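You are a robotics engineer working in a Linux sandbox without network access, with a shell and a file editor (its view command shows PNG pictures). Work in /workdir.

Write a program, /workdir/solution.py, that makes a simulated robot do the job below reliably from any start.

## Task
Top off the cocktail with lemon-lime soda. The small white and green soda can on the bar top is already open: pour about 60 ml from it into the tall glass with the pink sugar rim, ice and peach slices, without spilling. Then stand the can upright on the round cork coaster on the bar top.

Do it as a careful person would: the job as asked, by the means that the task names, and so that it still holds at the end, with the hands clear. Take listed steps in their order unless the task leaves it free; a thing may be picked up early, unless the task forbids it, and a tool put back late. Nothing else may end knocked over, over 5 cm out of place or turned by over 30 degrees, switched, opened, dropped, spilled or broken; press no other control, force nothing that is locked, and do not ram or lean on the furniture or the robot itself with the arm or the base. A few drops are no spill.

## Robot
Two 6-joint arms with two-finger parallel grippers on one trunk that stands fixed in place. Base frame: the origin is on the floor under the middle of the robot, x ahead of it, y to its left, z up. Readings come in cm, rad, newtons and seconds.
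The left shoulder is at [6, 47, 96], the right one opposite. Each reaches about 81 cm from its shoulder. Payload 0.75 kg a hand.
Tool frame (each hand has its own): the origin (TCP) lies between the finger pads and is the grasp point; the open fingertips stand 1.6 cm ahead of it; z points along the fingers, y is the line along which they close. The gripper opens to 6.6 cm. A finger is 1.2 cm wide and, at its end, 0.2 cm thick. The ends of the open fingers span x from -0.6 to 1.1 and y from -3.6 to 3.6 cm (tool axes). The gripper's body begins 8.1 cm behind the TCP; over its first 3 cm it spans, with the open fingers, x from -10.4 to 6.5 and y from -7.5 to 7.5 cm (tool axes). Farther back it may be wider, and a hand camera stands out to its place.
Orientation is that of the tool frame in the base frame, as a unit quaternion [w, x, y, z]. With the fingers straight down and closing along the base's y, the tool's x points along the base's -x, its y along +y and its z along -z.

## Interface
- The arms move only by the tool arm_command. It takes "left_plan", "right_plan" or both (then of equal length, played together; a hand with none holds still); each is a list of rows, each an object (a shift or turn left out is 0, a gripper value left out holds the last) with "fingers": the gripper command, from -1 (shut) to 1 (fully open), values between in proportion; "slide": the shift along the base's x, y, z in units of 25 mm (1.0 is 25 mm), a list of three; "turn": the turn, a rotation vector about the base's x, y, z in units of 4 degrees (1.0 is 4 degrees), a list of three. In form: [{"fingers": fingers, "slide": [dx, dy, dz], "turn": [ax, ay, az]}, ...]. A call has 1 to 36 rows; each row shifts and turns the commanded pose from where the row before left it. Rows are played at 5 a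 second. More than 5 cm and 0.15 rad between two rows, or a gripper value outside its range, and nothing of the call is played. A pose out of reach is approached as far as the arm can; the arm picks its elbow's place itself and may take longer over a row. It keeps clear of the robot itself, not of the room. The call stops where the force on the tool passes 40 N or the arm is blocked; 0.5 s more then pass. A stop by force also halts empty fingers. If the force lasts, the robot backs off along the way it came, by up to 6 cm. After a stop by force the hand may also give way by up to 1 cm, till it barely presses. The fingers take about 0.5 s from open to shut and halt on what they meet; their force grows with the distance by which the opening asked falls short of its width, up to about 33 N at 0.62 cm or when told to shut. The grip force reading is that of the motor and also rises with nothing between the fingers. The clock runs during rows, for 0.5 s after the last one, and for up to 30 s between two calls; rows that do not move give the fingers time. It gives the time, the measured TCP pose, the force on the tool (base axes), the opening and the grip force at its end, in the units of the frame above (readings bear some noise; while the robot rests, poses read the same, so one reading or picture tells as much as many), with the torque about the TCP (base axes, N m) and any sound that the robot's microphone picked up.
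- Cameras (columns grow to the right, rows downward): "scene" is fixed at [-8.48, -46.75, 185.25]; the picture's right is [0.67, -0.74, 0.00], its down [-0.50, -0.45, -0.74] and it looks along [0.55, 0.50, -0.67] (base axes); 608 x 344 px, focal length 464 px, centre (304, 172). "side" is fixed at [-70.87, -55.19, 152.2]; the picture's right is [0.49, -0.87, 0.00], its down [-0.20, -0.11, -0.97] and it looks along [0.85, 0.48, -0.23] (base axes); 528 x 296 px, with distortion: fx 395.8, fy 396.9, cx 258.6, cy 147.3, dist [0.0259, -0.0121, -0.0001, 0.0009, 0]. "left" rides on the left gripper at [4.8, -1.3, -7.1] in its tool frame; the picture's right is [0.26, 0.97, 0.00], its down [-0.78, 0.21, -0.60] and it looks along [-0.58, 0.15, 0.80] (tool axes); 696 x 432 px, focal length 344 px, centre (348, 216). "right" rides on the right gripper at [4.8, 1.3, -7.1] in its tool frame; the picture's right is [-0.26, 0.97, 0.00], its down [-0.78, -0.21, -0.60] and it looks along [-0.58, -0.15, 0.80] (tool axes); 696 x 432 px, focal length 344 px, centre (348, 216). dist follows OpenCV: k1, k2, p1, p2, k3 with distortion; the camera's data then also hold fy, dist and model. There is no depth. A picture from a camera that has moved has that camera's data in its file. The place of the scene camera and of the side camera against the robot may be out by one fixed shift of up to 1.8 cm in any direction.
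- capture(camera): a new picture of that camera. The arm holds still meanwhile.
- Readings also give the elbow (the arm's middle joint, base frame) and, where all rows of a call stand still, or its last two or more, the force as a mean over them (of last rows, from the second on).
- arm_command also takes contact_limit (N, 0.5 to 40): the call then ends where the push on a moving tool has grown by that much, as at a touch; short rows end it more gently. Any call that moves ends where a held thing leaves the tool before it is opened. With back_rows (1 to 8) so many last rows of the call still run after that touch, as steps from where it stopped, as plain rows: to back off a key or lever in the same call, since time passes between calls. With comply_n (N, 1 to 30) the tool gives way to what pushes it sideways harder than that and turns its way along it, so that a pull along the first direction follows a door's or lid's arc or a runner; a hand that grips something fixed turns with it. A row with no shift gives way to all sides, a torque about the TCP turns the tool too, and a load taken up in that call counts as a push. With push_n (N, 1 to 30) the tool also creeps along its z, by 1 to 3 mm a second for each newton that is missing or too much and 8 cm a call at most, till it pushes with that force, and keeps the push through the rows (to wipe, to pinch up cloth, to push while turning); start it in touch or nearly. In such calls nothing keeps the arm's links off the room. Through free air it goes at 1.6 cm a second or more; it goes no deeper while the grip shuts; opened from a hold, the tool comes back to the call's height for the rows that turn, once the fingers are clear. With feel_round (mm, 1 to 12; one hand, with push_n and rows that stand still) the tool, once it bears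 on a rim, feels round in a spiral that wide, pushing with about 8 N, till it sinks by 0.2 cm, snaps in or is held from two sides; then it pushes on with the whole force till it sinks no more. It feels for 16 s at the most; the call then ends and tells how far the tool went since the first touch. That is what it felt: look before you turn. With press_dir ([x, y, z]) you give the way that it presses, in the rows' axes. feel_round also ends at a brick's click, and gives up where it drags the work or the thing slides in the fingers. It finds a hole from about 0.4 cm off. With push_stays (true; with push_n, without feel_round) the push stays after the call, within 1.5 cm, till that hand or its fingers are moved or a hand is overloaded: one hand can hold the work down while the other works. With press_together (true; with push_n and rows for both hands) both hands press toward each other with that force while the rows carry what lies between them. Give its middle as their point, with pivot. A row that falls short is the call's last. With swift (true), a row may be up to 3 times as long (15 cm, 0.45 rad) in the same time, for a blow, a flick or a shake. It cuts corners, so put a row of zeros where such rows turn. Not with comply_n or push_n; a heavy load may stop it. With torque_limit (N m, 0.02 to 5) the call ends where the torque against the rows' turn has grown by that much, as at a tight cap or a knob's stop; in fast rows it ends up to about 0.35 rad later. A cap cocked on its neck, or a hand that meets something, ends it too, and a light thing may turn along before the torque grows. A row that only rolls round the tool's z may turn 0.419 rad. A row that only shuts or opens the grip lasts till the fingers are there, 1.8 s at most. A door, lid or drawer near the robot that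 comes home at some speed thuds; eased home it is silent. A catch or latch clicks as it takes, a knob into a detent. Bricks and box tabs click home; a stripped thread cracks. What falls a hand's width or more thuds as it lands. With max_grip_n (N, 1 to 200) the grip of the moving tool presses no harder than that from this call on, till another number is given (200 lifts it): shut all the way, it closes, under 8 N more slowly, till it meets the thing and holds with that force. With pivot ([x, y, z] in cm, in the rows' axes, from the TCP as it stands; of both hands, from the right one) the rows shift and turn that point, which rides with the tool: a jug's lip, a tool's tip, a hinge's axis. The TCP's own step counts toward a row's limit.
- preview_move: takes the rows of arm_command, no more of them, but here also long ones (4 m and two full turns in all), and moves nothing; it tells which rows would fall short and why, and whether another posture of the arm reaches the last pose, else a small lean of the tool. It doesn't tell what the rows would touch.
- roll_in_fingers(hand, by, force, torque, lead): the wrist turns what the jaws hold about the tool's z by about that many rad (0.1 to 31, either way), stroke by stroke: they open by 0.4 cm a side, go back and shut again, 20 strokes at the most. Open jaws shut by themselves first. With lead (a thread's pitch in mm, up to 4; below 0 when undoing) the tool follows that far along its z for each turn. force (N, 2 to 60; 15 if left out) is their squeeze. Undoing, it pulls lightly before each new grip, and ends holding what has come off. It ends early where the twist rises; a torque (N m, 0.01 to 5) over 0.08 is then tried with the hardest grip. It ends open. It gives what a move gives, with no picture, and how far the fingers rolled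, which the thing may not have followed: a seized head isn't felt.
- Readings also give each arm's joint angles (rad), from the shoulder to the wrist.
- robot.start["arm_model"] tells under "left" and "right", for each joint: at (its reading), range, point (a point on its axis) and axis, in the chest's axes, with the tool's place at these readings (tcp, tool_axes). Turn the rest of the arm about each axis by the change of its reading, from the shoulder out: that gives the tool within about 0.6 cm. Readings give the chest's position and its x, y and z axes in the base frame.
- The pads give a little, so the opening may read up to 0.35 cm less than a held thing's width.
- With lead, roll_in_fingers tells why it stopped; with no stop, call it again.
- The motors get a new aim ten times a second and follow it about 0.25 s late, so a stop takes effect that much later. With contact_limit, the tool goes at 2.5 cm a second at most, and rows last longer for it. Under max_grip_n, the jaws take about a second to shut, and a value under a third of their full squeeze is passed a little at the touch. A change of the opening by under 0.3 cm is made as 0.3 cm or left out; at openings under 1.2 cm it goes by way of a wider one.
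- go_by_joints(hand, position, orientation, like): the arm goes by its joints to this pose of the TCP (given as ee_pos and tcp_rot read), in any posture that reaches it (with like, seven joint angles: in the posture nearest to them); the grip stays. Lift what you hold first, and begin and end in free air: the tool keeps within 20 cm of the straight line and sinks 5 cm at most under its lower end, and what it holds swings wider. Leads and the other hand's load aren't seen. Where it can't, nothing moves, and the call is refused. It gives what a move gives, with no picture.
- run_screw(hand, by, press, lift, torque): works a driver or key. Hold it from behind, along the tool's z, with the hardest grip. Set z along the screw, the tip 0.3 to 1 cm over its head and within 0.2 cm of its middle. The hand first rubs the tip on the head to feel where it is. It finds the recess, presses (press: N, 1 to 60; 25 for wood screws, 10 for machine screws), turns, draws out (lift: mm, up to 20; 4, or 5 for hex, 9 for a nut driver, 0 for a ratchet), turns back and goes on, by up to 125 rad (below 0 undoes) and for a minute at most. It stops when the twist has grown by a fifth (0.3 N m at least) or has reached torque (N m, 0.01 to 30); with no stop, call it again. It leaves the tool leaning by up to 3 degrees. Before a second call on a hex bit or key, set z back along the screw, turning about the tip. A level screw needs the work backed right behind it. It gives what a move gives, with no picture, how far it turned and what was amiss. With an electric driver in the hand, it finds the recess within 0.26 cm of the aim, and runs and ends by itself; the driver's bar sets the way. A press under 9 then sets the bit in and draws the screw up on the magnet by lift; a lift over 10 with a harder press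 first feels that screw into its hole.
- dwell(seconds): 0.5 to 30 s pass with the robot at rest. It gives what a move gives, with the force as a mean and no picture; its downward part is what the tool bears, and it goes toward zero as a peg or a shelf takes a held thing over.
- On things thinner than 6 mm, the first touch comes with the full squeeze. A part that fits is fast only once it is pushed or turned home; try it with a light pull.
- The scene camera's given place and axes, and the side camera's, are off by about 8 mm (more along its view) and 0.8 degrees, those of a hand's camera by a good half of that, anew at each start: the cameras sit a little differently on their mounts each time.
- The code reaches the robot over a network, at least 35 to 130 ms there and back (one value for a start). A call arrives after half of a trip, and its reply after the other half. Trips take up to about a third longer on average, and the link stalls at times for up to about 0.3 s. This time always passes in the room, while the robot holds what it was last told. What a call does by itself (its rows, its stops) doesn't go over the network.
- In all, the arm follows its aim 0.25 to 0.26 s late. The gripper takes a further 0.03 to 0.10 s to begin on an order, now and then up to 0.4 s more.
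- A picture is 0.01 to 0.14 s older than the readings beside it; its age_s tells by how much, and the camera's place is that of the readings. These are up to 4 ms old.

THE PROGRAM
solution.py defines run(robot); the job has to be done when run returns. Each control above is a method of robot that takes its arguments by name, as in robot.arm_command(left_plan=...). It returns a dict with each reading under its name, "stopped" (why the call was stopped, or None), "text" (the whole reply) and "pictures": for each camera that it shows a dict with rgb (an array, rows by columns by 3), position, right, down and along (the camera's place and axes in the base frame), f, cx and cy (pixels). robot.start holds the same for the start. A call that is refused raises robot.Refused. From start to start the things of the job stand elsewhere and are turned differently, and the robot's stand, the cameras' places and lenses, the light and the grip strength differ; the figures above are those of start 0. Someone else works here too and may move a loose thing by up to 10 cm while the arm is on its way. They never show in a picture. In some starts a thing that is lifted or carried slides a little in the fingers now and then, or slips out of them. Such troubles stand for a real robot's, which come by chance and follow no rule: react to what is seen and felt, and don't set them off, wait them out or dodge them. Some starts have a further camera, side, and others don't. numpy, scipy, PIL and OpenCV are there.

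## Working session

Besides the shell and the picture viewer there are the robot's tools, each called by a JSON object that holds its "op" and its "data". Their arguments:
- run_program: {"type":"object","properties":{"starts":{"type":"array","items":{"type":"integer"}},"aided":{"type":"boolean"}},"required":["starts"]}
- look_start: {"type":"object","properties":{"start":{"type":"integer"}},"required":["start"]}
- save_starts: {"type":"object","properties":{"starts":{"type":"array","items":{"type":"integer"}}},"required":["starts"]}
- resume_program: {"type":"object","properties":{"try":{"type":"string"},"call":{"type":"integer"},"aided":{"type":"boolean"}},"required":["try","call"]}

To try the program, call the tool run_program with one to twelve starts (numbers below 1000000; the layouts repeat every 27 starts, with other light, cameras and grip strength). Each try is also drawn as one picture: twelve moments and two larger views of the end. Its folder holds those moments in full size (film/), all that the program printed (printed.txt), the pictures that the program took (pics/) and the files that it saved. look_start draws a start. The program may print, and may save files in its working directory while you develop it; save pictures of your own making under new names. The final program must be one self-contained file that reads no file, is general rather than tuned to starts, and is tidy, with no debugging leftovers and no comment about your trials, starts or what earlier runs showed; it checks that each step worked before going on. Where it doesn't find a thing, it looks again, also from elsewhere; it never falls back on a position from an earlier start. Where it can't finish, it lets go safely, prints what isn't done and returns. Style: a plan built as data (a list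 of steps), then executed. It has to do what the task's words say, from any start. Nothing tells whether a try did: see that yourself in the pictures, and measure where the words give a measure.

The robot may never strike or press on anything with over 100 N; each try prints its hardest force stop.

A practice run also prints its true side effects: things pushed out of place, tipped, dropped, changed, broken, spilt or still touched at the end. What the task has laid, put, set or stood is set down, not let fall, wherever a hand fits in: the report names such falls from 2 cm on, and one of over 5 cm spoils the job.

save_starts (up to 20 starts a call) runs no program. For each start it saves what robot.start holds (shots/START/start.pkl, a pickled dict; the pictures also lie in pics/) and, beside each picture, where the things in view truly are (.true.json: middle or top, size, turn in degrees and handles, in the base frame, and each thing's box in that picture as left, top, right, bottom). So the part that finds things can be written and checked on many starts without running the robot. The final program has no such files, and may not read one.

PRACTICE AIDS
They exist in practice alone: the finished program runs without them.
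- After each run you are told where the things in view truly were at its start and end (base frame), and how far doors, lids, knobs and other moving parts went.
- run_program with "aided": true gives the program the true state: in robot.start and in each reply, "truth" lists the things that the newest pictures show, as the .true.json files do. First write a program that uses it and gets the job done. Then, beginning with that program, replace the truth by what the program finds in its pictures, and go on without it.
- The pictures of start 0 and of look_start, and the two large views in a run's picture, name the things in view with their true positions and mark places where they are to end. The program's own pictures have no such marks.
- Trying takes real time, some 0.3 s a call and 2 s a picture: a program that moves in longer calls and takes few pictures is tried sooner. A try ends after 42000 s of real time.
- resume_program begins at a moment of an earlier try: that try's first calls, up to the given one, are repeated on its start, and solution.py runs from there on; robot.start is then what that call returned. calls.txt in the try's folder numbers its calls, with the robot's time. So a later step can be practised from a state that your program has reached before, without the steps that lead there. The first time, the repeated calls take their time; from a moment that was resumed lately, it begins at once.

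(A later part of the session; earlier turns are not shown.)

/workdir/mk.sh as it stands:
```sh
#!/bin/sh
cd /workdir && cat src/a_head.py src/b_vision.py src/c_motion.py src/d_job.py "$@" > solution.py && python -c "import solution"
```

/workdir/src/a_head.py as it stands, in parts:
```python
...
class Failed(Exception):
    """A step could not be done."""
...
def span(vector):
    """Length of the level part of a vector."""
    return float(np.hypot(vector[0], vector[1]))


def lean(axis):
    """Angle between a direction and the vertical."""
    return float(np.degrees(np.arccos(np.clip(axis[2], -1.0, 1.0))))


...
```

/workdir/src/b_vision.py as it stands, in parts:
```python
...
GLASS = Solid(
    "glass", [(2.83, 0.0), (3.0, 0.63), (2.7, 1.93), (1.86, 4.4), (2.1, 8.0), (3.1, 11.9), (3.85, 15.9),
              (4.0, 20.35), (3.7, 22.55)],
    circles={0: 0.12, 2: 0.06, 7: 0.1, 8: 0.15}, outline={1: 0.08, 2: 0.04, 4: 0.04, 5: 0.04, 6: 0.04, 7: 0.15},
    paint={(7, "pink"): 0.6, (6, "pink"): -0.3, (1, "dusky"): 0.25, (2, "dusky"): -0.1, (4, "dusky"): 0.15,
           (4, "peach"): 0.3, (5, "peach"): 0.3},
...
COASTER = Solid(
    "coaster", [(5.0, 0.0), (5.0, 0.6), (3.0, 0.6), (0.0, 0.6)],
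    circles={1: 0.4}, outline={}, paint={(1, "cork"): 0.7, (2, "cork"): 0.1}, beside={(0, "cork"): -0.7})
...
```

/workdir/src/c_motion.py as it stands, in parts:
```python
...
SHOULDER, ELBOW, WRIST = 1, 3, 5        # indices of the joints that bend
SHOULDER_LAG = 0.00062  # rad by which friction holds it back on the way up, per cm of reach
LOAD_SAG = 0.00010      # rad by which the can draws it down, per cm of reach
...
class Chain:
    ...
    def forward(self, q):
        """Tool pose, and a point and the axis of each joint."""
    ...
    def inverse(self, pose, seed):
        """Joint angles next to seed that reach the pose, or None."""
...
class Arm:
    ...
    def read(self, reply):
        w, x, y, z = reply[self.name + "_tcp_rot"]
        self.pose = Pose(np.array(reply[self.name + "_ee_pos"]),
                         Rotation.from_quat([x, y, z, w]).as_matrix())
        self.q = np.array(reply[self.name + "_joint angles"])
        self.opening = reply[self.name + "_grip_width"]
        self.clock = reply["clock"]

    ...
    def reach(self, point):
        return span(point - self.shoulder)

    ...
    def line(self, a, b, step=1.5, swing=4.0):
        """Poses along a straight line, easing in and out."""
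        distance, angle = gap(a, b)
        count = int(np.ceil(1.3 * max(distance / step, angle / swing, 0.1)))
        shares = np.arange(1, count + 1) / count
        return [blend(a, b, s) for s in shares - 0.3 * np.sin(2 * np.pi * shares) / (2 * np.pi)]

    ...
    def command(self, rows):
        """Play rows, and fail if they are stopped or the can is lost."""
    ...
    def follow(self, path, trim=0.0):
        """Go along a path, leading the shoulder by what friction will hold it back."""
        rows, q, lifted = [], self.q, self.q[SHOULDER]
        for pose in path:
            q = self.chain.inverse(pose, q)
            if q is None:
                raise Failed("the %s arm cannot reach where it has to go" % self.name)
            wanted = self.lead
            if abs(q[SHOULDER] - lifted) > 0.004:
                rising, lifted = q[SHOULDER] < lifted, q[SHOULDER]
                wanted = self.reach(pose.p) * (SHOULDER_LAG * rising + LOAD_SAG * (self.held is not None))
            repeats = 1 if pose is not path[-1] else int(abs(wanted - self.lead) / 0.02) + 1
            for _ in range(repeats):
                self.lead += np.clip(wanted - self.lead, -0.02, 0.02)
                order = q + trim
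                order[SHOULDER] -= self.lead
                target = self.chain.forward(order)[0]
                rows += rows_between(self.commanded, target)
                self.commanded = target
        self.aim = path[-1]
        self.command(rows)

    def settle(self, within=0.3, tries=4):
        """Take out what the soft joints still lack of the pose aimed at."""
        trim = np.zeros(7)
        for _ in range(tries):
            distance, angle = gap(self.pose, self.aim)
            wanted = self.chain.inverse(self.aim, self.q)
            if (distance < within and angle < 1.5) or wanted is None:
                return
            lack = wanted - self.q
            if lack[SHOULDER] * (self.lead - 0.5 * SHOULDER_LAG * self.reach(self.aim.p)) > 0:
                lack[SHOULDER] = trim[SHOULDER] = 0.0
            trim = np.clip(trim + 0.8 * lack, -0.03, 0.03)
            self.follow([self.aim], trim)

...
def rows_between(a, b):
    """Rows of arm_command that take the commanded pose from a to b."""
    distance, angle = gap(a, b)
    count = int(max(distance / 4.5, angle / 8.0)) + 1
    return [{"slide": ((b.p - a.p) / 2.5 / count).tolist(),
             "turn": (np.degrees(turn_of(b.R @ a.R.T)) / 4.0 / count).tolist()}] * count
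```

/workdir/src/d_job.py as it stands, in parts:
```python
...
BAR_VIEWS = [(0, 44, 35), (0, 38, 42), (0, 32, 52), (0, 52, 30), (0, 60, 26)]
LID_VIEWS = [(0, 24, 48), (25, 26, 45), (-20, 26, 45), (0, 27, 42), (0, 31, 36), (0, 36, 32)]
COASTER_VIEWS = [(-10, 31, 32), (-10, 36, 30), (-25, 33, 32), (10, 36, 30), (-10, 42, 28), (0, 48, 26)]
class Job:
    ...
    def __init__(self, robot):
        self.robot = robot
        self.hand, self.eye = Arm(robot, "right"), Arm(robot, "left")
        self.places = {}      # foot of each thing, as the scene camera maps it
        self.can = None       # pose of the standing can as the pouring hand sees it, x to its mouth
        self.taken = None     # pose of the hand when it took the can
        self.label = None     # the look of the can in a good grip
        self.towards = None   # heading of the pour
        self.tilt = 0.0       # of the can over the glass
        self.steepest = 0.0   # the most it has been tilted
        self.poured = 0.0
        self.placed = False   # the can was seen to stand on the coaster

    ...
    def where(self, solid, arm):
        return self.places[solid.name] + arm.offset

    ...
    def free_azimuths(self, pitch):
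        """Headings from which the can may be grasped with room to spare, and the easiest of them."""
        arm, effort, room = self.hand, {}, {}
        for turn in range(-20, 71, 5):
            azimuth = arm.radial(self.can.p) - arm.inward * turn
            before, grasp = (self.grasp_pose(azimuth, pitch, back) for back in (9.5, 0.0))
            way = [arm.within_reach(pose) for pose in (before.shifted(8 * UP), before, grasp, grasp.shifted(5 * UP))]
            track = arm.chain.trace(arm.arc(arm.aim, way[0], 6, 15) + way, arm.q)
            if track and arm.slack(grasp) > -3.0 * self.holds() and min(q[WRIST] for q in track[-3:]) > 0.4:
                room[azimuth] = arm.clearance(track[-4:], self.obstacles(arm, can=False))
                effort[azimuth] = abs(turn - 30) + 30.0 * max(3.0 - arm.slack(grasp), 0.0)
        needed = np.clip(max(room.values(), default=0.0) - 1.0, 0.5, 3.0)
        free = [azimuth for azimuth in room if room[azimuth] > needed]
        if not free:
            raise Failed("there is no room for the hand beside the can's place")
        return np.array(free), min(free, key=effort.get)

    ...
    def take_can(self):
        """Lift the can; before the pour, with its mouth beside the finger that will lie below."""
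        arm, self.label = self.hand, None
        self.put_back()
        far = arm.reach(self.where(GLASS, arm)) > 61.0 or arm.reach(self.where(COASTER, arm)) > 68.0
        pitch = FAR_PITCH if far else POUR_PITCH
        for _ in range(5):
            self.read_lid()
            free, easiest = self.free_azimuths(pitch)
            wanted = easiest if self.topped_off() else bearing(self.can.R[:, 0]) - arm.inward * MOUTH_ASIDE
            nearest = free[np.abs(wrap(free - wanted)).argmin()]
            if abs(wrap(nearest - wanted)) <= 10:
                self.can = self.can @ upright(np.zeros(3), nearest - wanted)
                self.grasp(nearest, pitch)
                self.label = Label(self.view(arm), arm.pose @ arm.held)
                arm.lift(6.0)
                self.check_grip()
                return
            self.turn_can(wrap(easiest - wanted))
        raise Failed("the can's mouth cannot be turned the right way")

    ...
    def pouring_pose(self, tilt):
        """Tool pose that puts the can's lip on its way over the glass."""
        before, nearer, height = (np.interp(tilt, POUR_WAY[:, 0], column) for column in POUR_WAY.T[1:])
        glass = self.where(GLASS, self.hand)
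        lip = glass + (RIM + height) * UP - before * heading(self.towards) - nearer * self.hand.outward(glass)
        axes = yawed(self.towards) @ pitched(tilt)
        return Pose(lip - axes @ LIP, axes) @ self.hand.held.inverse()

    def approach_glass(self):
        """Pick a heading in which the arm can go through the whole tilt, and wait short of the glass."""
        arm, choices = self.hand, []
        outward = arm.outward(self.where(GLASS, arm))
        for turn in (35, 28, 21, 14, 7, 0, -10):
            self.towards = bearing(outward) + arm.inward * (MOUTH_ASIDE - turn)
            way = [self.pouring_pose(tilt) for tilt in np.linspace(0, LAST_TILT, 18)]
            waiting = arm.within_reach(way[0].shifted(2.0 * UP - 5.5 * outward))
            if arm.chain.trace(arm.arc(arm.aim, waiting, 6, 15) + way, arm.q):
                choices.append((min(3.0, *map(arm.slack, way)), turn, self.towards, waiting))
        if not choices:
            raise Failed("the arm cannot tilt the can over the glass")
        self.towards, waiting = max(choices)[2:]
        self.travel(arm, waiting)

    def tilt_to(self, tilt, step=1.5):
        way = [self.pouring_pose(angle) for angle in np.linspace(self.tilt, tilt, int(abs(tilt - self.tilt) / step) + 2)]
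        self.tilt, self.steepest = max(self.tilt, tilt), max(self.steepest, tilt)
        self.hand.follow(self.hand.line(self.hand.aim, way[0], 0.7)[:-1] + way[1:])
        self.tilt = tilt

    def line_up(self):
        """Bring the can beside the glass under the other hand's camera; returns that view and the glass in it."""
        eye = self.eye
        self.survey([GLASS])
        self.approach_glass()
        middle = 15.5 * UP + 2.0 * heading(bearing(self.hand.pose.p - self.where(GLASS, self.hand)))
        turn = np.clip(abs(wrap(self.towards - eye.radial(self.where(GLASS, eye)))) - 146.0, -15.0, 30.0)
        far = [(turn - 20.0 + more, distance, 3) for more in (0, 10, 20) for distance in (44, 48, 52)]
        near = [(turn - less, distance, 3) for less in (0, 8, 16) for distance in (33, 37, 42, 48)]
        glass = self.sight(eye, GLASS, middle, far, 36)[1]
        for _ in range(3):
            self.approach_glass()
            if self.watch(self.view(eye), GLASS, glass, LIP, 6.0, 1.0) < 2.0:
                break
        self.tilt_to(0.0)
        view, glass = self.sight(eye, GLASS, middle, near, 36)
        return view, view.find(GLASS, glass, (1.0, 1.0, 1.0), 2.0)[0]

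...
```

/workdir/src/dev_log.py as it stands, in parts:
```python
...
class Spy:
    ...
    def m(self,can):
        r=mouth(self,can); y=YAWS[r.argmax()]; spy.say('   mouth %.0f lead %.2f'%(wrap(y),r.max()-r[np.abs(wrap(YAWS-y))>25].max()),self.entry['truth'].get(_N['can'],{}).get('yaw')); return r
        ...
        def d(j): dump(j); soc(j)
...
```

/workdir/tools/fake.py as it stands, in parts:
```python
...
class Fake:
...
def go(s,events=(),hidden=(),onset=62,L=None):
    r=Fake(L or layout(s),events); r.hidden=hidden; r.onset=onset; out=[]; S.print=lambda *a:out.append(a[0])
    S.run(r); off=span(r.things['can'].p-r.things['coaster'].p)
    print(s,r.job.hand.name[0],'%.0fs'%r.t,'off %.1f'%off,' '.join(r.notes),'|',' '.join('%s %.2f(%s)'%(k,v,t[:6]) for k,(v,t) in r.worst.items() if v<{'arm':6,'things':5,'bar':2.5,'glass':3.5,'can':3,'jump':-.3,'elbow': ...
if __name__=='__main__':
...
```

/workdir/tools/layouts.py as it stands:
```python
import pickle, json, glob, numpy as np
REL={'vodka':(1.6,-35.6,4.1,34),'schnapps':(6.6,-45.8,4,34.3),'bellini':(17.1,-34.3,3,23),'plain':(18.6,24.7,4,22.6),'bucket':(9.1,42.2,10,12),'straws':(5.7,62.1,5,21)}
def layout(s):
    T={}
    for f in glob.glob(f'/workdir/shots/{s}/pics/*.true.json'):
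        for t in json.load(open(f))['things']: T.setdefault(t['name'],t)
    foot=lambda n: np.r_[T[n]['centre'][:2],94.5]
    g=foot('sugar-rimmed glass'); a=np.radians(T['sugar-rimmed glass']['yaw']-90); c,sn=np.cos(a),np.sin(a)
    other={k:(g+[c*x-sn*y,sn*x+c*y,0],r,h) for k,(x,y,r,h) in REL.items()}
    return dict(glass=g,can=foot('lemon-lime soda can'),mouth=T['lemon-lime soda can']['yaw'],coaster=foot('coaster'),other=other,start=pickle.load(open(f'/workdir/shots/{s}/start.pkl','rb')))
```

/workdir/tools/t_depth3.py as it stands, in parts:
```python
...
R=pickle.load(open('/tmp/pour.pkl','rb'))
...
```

```bash
cd /workdir/tools && cat > t_lay.py <<'EOF'
from fake import *
for s in range(27):
    L=layout(s); r=Fake(L); A=r.arms
    print(s,*['%s %s r%.0f l%.0f'%(k,L[k][:2],A['right'].reach(L[k]),A['left'].reach(L[k])) for k in('can','glass','coaster')],'can-glass %.0f co-glass %.0f'%(span(L['can']-L['glass']),span(L['coaster']-L['glass'])),A['right'].shoulder)
EOF
python t_lay.py
```

```text
0 can [ 46.1 -27.2] r45 l84 glass [ 59.4 -16.2] r62 l83 coaster [36.2 -4.1] r52 l59 can-glass 17 co-glass 26 [  6. -47.  96.]
1 can [ 35.7 -16.2] r43 l70 glass [ 54.4 -16.2] r57 l80 coaster [45.5  4.7] r65 l58 can-glass 19 co-glass 23 [  6. -47.  96.]
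2 can [ 44.6 -34.4] r41 l90 glass [ 54.4 -21.2] r55 l84 coaster [33.6 -1.5] r53 l56 can-glass 16 co-glass 29 [  6. -47.  96.]
3 can [33.4 -6. ] r49 l60 glass [54.4 13.8] r78 l59 coaster [41.6 26.3] r81 l41 can-glass 29 co-glass 18 [  6. -47.  96.]
4 can [ 36.8 -28.8] r36 l82 glass [ 54.4 -26.2] r53 l88 coaster [42.2 -5.1] r55 l63 can-glass 18 co-glass 24 [  6. -47.  96.]
5 can [ 34.5 -22.5] r38 l75 glass [ 54.4 -16.2] r57 l80 coaster [48.1  0.9] r64 l62 can-glass 21 co-glass 18 [  6. -47.  96.]
6 can [ 41.9 -18.1] r46 l74 glass [ 54.4 -16.2] r57 l80 coaster [31.5 -7.5] r47 l60 can-glass 13 co-glass 24 [  6. -47.  96.]
7 can [ 43.1 -13.2] r50 l71 glass [ 62.4 -21.6] r62 l89 coaster [62.4  1.1] r74 l73 can-glass 21 co-glass 23 [  6. -47.  96.]
8 can [53.7 -0.6] r67 l67 glass [64. 20.] r89 l64 coaster [50.5 15.8] r77 l54 can-glass 23 co-glass 14 [  6. -47.  96.]
9 can [ 42.5 -20.3] r45 l77 glass [ 54.4 -11.2] r60 l76 coaster [40.3 -6. ] r53 l63 can-glass 15 co-glass 15 [  6. -47.  96.]
10 can [ 31.4 -21.7] r36 l73 glass [ 54.4 -16.2] r57 l80 coaster [35.8  5.9] r61 l51 can-glass 24 co-glass 29 [  6. -47.  96.]
11 can [ 46.7 -23.6] r47 l81 glass [ 54.4 -11.2] r60 l76 coaster [42.4 11. ] r68 l51 can-glass 15 co-glass 25 [  6. -47.  96.]
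12 can [ 35.7 -16.7] r42 l70 glass [ 54.4 -16.2] r57 l80 coaster [41.7  0.6] r60 l59 can-glass 19 co-glass 21 [  6. -47.  96.]
13 can [ 37.2 -32.9] r34 l86 glass [ 54.4 -16.2] r57 l80 coaster [49.7 -0.4] r64 l64 can-glass 24 co-glass 16 [  6. -47.  96.]
14 can [ 41.8 -12.8] r50 l70 glass [ 54.4 -11.2] r60 l76 coaster [30.2 -1.7] r51 l54 can-glass 13 co-glass 26 [  6. -47.  96.]
15 can [ 41.5 -37.4] r37 l92 glass [ 54.4 -16.2] r57 l80 coaster [41.4  5.1] r63 l55 can-glass 25 co-glass 25 [  6. -47.  96.]
16 can [ 32.7 -11.2] r45 l64 glass [ 54.4 -11.2] r60 l76 coaster [42.8  0.8] r60 l59 can-glass 22 co-glass 17 [  6. -47.  96.]
17 can [ 45.6 -27.8] r44 l85 glass [ 54.4 -11.2] r60 l76 coaster [31.  10.7] r63 l44 can-glass 19 co-glass 32 [  6. -47.  96.]
18 can [ 42.9 -13.2] r50 l71 glass [ 54.4 -11.2] r60 l76 coaster [35.4  6.7] r61 l50 can-glass 12 co-glass 26 [  6. -47.  96.]
19 can [ 34.  -21.5] r38 l74 glass [ 54.4 -16.2] r57 l80 coaster [45.4 -0.3] r61 l62 can-glass 21 co-glass 18 [  6. -47.  96.]
20 can [ 33.4 -12.4] r44 l65 glass [ 54.4 -11.2] r60 l76 coaster [39.5  6.4] r63 l53 can-glass 21 co-glass 23 [  6. -47.  96.]
21 can [ 43.4 -29.5] r41 l85 glass [ 54.4 -11.2] r60 l76 coaster [ 34.3 -13.4] r44 l67 can-glass 21 co-glass 20 [  6. -47.  96.]
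22 can [ 36.2 -39. ] r31 l91 glass [ 54.4 -11.2] r60 l76 coaster [44.7  1.8] r62 l60 can-glass 33 co-glass 16 [  6. -47.  96.]
23 can [ 39.5 -25.7] r40 l80 glass [ 54.4 -16.2] r57 l80 coaster [49.4 -0.4] r64 l64 can-glass 18 co-glass 17 [  6. -47.  96.]
24 can [ 38.4 -43.4] r33 l96 glass [ 54.4 -21.2] r55 l84 coaster [ 33.6 -14.7] r42 l68 can-glass 27 co-glass 22 [  6. -47.  96.]
25 can [ 36.4 -22.1] r39 l75 glass [ 54.4 -21.2] r55 l84 coaster [45.3 -8.2] r55 l68 can-glass 18 co-glass 16 [  6. -47.  96.]
26 can [ 48.2 -24.5] r48 l83 glass [ 54.4 -11.2] r60 l76 coaster [35.6 -3.6] r53 l59 can-glass 15 co-glass 20 [  6. -47.  96.]
```

```bash
cd /workdir && python - <<'EOF'
p='src/d_job.py'; s=open(p).read()
def rep(a,b):
    global s
    assert s.count(a)==1,(s.count(a),a); s=s.replace(a,b)
rep('''(0, 31, 36), (0, 36, 32)]''','''(0, 31, 36), (0, 36, 32),
             (45, 24, 50), (0, 23, 60)]''')
rep('''        self.taken = None ''','''        self.far = False      # something proved to be out of reach, so a flatter grip is needed
        self.taken = None ''')
rep('''        far = arm.reach(self.where(GLASS, arm)) > 61.0 or arm.reach(self.where(COASTER, arm)) > 68.0
''','''        far = self.far or arm.reach(self.where(GLASS, arm)) > 61.0 or arm.reach(self.where(COASTER, arm)) > 68.0
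''')
rep('''        if not choices:
''','''        if not choices:
            self.far, self.label = True, None
''')
rep('''        if not free:
''','''        if not free:
            self.far, self.label = True, None
''')
open(p,'w').write(s)
EOF
./mk.sh; cd tools; sed -i "s/\[o for o in out if not o.startswith(('About 5','About 6'))\] or ''/dict(Counter(o[9:-1] for o in out if not o.startswith(('About 5','About 6')))) or ''/" fake.py
(for k in 0 1; do python fake2.py 0 $k can,can,glass; done > /tmp/f0 2>&1 & for k in 0 1; do python fake2.py 1 $k can,can,glass; done > /tmp/f1 2>&1; wait; cat /tmp/f0 /tmp/f1 | cut -c1-330 | grep -v "off 0.0 .*|  *$")
```

```text
glass approach_glass: 0 r 144s off 0.0 T T rel136 d32 | elbow 0.69(look_o) bar 1.79(let_go) 
can look_over: 2 r 144s off 0.0 MOVEcan[ 2. -5.] lco- T T rel136 d32 | elbow 0.58(look_o) 
can grasp: 4 r 156s off 0.0 T MOVEcan[-8. -2.] T T rel134 d32 |  {'the can is not where it was': 1}
can grasp: 8 l 32s off 19.0 MOVEcan[9. 2.] T T T T T T T T T | bar 2.23(grasp) {'the can is not where it was': 1, "there is no room for the hand beside the can's place": 9, 'l of soda are in the glass': 1, ' take the can; pour 60 ml into the glass; stand the can on the coaster; clear the hands': 1}
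can grasp: 10 r 153s off 0.0 T MOVEcan[-2.  7.] T T rel136 d32 |  {'the can is not where it was': 1}
can read_lid: 14 r 98s off 0.0 rel136 d32 | elbow 0.68(approa) 
glass line_up: Traceback (most recent call last):
  File "/workdir/tools/fake2.py", line 35, in <module>
    try: go(s,[ev])
         ~~^^^^^^^^
  File "/workdir/tools/fake.py", line 88, in go
    S.run(r); off=span(r.things['can'].p-r.things['coaster'].p)
    ~~~~~^^^
  File "/workdir/solution.py", line 1112, in run
    attempt(job, Job.clear_hands)
    ~~~~~~~^^^^^^^^^^^^^^^^^^^^^^
  File "/workdir/solution.py", line 1092, in attempt
    action(job)
    ~~~~~~^^^^^
  File "/workdir/tools/fake.py", line 78, in g
    r=f(j,*a,**k)
  File "/workdir/solution.py", line 728, in clear_hands
    self.travel(arm, arm.rest)
    ~~~~~~~~~~~^^^^^^^^^^^^^^^
  File "/workdir/solution.py", line 709, in travel
    arm.follow(path)
    ~~~~~~~~~~^^^^^^
  File "/workdir/solution.py", line 576, in follow
    self.command(rows)
    ~~~~~~~~~~~~^^^^^^
  File "/workdir/solution.py", line 546, in command
    reply = self.robot.arm_command(**{self.name + "_plan": rows[first:first + 36]})
  File "/workdir/tools/fake.py", line 39, in arm_command
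    q=a.chain.inverse(a.pose,a.q); assert q is not None,'unreachable'; s.rec('elbow',q[3]); s.rec('wrist',q[5]); s.rec('jump',-np.abs(q-a.q).max()); a.q=q
                                          ^^^^^^^^^^^^^
AssertionError: unreachable
glass grasp: 22 r 123s off 0.0 T MOVEglass[ 6. -5.] rel136 d33 | elbow 0.74(pour) glass 3.27(pour) 
can grasp: 24 r 104s off 0.0 MOVEcan[-3.  7.] rel136 d32 |  {'the can is not where it was': 1}
can grasp: 26 r 129s off 0.0 T MOVEcan[ 2. -9.] T rel136 d32 | things 2.45(turn_c) {'the can is not where it was': 1}
glass read_lid: 0 r 265s off 25.1 MOVEglass[8. 5.] T T | elbow 0.69(look_o) bar 1.49(let_go) {'the arm cannot tilt the can over the glass': 10, 'l of soda are in the glass': 1, ' take the can; pour 60 ml into the glass; stand the can on the coaster; clear the hands': 1}
can read_lid: 2 r 144s off 0.0 lco- T MOVEcan[-8. -3.] T rel136 d32 | elbow 0.58(look_o) 
can grasp: 6 r 123s off 0.0 T MOVEcan[ 2. -9.] T rel136 d32 |  {'the can is not where it was': 1}
glass read_lid: 8 l 100s off 0.0 rel136 d33 | elbow 0.55(stand_) arm 4.79(stand_) bar 1.79(let_go) glass 3.28(pour) 
glass read_lid: 10 r 165s off 0.0 T MOVEglass[7. 5.] T rel136 d33 | elbow 0.69(pour) bar 1.79(let_go) glass 3.27(pour) {'the arm cannot tilt the can over the glass': 1}
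can read_lid: 14 r 98s off 0.0 rel136 d32 | elbow 0.68(approa) 
can grasp: 16 r 133s off 0.0 T MOVEcan[-6. -4.] T rel136 d32 |  {'the can is not where it was': 1}
glass grasp: 18 r 120s off 0.0 T MOVEglass[ 6. -5.] rel136 d33 | elbow 0.74(pour) glass 3.27(pour) 
can read_lid: 26 r 117s off 0.0 T rel136 d32 | glass 3.27(turn_c) 
glass look_over: 3 l 120s off 0.0 MOVEglass[ 3. -6.] T rel136 d33 | elbow 0.63(grasp) bar 1.79(let_go) glass 3.27(pour) 
can grasp: 7 r 133s off 0.2 T MOVEcan[-6.  2.] T rel136 d32 | elbow 0.62(stand_) things 3.01(look_o) bar 1.79(let_go) {'the can is not where it was': 1}
glass look_over: 9 r 92s off 0.0 MOVEglass[-0.  6.] rel136 d33 | arm 5.54(stand_) bar 1.79(let_go) glass 3.27(pour) 
can look_over: 11 r 98s off 0.0 rel136 d32 | bar 1.79(let_go) 
can look_over: 13 r 122s off 0.0 MOVEcan[10. -2.] T rel136 d32 | elbow 0.65(look_o) 
can look_over: 15 r 118s off 0.0 MOVEcan[-1.  8.] T rel136 d32 | elbow 0.74(look_o) 
glass look_over: 17 r 219s off 41.2 MOVEglass[6. 5.] lco- | bar 1.49(let_go) {'the arm cannot tilt the can over the glass': 10, 'l of soda are in the glass': 1, ' take the can; pour 60 ml into the glass; stand the can on the coaster; clear the hands': 1}
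glass line_up: 21 r 145s off 0.0 T T MOVEglass[-7.  2.] rel140 d32 | elbow 0.68(look_o) visgl 9.69(line_u) nearglT -17.00(line_u) 
can read_lid: 23 r 96s off 0.0 MOVEcan[ 5. -7.] rel136 d32 | jump -0.33(approa) 
can read_lid: 25 r 141s off 0.0 T T MOVEcan[ 2. -5.] rel136 d32 | elbow 0.69(look_o) 
glass look_over: 1 r 120s off 0.0 MOVEglass[-8. -4.] T rel136 d32 | glass 3.26(grasp) 
can look_over: 3 l 121s off 0.0 MOVEcan[-7.  1.] rca- T rel136 d32 | elbow 0.66(grasp) 
glass look_over: 7 r 124s off 0.2 MOVEglass[-7. -1.] T rel135 d32 | elbow 0.62(stand_) things 3.11(look_o) bar 1.79(let_go) 
can look_over: 11 r 98s off 0.0 rel136 d32 | bar 1.79(let_go) 
glass line_up: 13 r 124s off 0.0 T MOVEglass[6. 0.] rel132 d32 | elbow 0.63(pour) visca 9.55(pour) nearglF 3.82(line_u) nearcaF 0.00(pour) 
can look_over: 15 r 118s off 0.0 MOVEcan[-3.  6.] T rel136 d32 | elbow 0.74(look_o) 
can grasp: 17 r 105s off 0.0 lco- MOVEcan[ 1. -7.] rel136 d32 |  {'the can is not where it was': 1}
can look_over: 21 r 141s off 0.0 MOVEcan[3. 9.] T T rel136 d32 | elbow 0.68(look_o) glass 3.20(turn_c) 
can look_over: 25 r 123s off 0.0 MOVEcan[-5. -8.] T rel136 d32 | elbow 0.69(look_o) 
```

```bash
cd /workdir && python - <<'EOF'
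def rep(a,b):
    global s
    assert s.count(a)==1,(s.count(a),a); s=s.replace(a,b)
p='src/c_motion.py'; s=open(p).read()
a=s.index('        rows, q, lifted = [], self.q'); b=s.index('    def settle')
s=s[:a]+'''        rows, q, lifted, lead, commanded = [], self.q, self.q[SHOULDER], self.lead, self.commanded
        for pose in path:
            q = self.chain.inverse(pose, q)
            if q is None:
                raise Failed("the %s arm cannot reach where it has to go" % self.name)
            wanted = lead
            if abs(q[SHOULDER] - lifted) > 0.004:
                rising, lifted = q[SHOULDER] < lifted, q[SHOULDER]
                wanted = self.reach(pose.p) * (SHOULDER_LAG * rising + LOAD_SAG * (self.held is not None))
            repeats = 1 if pose is not path[-1] else int(abs(wanted - lead) / 0.02) + 1
            for _ in range(repeats):
                lead += np.clip(wanted - lead, -0.02, 0.02)
                order = q + trim
                order[SHOULDER] -= lead
                target = self.chain.forward(order)[0]
                rows += rows_between(commanded, target)
                commanded = target
        self.aim, self.commanded, self.lead = path[-1], commanded, lead
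        self.command(rows)

'''+s[b:]
open(p,'w').write(s)
p='src/d_job.py'; s=open(p).read()
a=s.index('    def tilt_to'); b=s.index('    def line_up')
s=s[:a]+'''    def tilt_to(self, tilt, step=1.5):
        arm = self.hand
        now = lean((arm.aim @ arm.held).R[:, 2])
        way = [self.pouring_pose(angle) for angle in np.linspace(now, tilt, int(abs(tilt - now) / step) + 2)]
        self.tilt, self.steepest = max(self.tilt, tilt), max(self.steepest, tilt)
        arm.follow(arm.line(arm.aim, way[0], 0.7)[:-1] + way[1:])
        self.tilt = tilt

'''+s[b:]
open(p,'w').write(s)
EOF
./mk.sh; cd tools; (python fake2.py 0 0 can,can,glass 2>&1 | grep -A20 "^glass line_up" | head -3 > /tmp/f2 & python fake2.py 1 5 slide,slip  > /tmp/f1 2>&1; python fake2.py 0 5 slide,slip > /tmp/f0 2>&1; wait; cat /tmp/f2 /tmp/f0 /tmp/f1 | cut -c1-330 )
```

```text
glass line_up: 20 r 166s off 0.0 T MOVEglass[5. 5.] rel131 d33 rel136 d33 | elbow 0.53(pour) bar 1.79(let_go) glass 3.27(pour) visgl 8.47(line_u) visca 8.68(pour) nearglF 0.00(line_u) nearcaF 0.00(pour) {'the right arm cannot reach where it has to go': 1, 'the arm cannot tilt the can over the glass': 1}
glass grasp: 22 r 123s off 0.0 T MOVEglass[ 6. -5.] rel136 d33 | elbow 0.74(pour) glass 3.27(pour) 
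can grasp: 24 r 104s off 0.0 MOVEcan[-3.  7.] rel136 d32 |  {'the can is not where it was': 1}
slip stand_on_coaster: 0 r 165s off 0.0 T T rel136 d32 SLIP | elbow 0.69(look_o) bar 1.79(let_go) {'the can slipped out of the fingers': 1}
slide pour: 2 r 185s off 0.0 lco- T T rel136 d32 SLIDE rel136 d32 | elbow 0.58(look_o) {'the can has slid in the fingers': 1}
slip turn_can: 4 r 140s off 0.0 T SLIP T rel134 d32 |  {'the can slipped out of the fingers': 1}
slip turn_can: 6 r 129s off 0.0 T SLIP T rel136 d32 |  {'the can slipped out of the fingers': 1}
slide pour: 8 l 147s off 0.0 rel136 d33 SLIDE rel136 d33 | elbow 0.55(stand_) arm 4.79(stand_) bar 1.79(let_go) glass 2.53(pour) {'the can has slid in the fingers': 1}
slip turn_can: 10 r 159s off 0.0 T SLIP T T rel136 d32 |  {'the can slipped out of the fingers': 1}
slip stand_on_coaster: 12 r 140s off 0.0 T rel136 d32 SLIP | glass 3.03(take_c) {'the can slipped out of the fingers': 1}
slip turn_can: 14 r 98s off 0.0 rel136 d32 | elbow 0.68(approa) 
slip approach_glass: 16 r 121s off 0.0 T rel136 d32 |  
slip stand_on_coaster: 18 r 139s off 0.0 T rel136 d32 SLIP |  {'the can slipped out of the fingers': 1}
slide stand_on_coaster: 20 r 149s off 0.0 T rel136 d32 SLIDE |  {'the can has slid in the fingers': 1}
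slide stand_on_coaster: 22 r 155s off 0.0 T rel136 d32 SLIDE |  {'the can has slid in the fingers': 1}
slide turn_can: 24 r 97s off 0.0 rel136 d32 |  
slip pour: 26 r 163s off 0.0 T rel136 d32 SLIP T rel136 d32 | glass 3.12(grasp) {'the can slipped out of the fingers': 1}
slide turn_can: 1 r 117s off 0.0 T SLIDE rel136 d32 |  
slide approach_glass: 3 l 120s off 0.0 T rel136 d32 | elbow 0.63(grasp) 
slip turn_can: 5 r 157s off 0.0 T SLIP T T rel136 d32 |  {'the can slipped out of the fingers': 1}
slide approach_glass: 7 r 125s off 0.2 T rel136 d32 | elbow 0.62(stand_) things 3.01(look_o) bar 1.79(let_go) 
slip turn_can: 9 r 92s off 0.0 rel136 d32 |  
slide pour: 11 r 143s off 0.0 rel136 d32 SLIDE rel136 d32 | bar 1.79(let_go) glass 3.41(recove) {'the can has slid in the fingers': 1}
slip pour: 13 r 194s off 0.0 T rel136 d32 SLIP T rel136 d32 | elbow 0.65(look_o) jump -0.31(approa) glass 1.06(let_go) {'the can slipped out of the fingers': 1, 'the can is not where it was': 1}
slide turn_can: 15 r 99s off 0.0 rel136 d32 | elbow 0.74(look_o) 
slide pour: 17 r 136s off 0.0 lco- rel136 d32 SLIDE rel136 d32 | glass 3.12(recove) {'the can has slid in the fingers': 1}
slide stand_on_coaster: 19 r 142s off 0.0 T rel136 d32 SLIDE |  {'the can has slid in the fingers': 1}
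slide pour: 21 r 180s off 0.0 T T rel136 d32 SLIDE rel136 d32 | elbow 0.68(look_o) glass 2.84(pour) {'the can has slid in the fingers': 1}
slip approach_glass: 23 r 96s off 0.0 rel136 d32 |  
slip stand_on_coaster: 25 r 166s off 0.0 T T rel136 d32 SLIP | elbow 0.69(look_o) glass 3.35(grasp) {'the can slipped out of the fingers': 1}
```

```bash
cd /workdir && ./mk.sh src/dev_log.py && cat > tools/summ.py <<'EOF'
import sys,glob,re,numpy as np
for run in sorted(glob.glob('/workdir/runs/%s*/dev.txt'%sys.argv[1]),key=lambda r:int(r.split('start')[1].split('/')[0])):
    t=open(run).read()
    W=[(int(m[1]),np.array(m[2].split(),float)) for m in re.finditer(r'WATCH tilt (\d+) .*true err \[(.*?)\] ->',t)]
    e=[np.hypot(*x[:2]) for k,x in W if k>22]; z=[x[2] for k,x in W if k>0]
    lab=[float(x) for x in re.findall(r'label (\S+)',t)]
    lv=re.findall(r'LEVEL (\d\S*) best \S+ \((\S+),',t); non=[float(x) for x in re.findall(r'LEVEL None best \S+ \((\S+),',t)]
    lean=[int(x) for x in re.findall(r'(?:left|right) glass 1\.\d+ .*?lean (\d+)',t)]
    F=[float(x) for x in re.findall(r' F (\d+) ',t)]
    on=re.search(r'LEVEL \d.*?WATCH tilt (\d+)',t,re.S)
    print(run.split('/')[-2],'turns',t.count('> turn_can'),'err %.1f z %.1f'%(max(e,default=0),min(z,default=0)),'slide %.1f'%max(lab,default=0),'lean',max(lean,default=0),'F',max(F,default=0),'tilt',on and on[1],max([k for k,x in W],default=0),'lv',' '.join(a for a,b in lv),'weak',min([b for a,b in lv],default=0),'none',max(non,default=0))
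EOF
```

```text
(no output)
```

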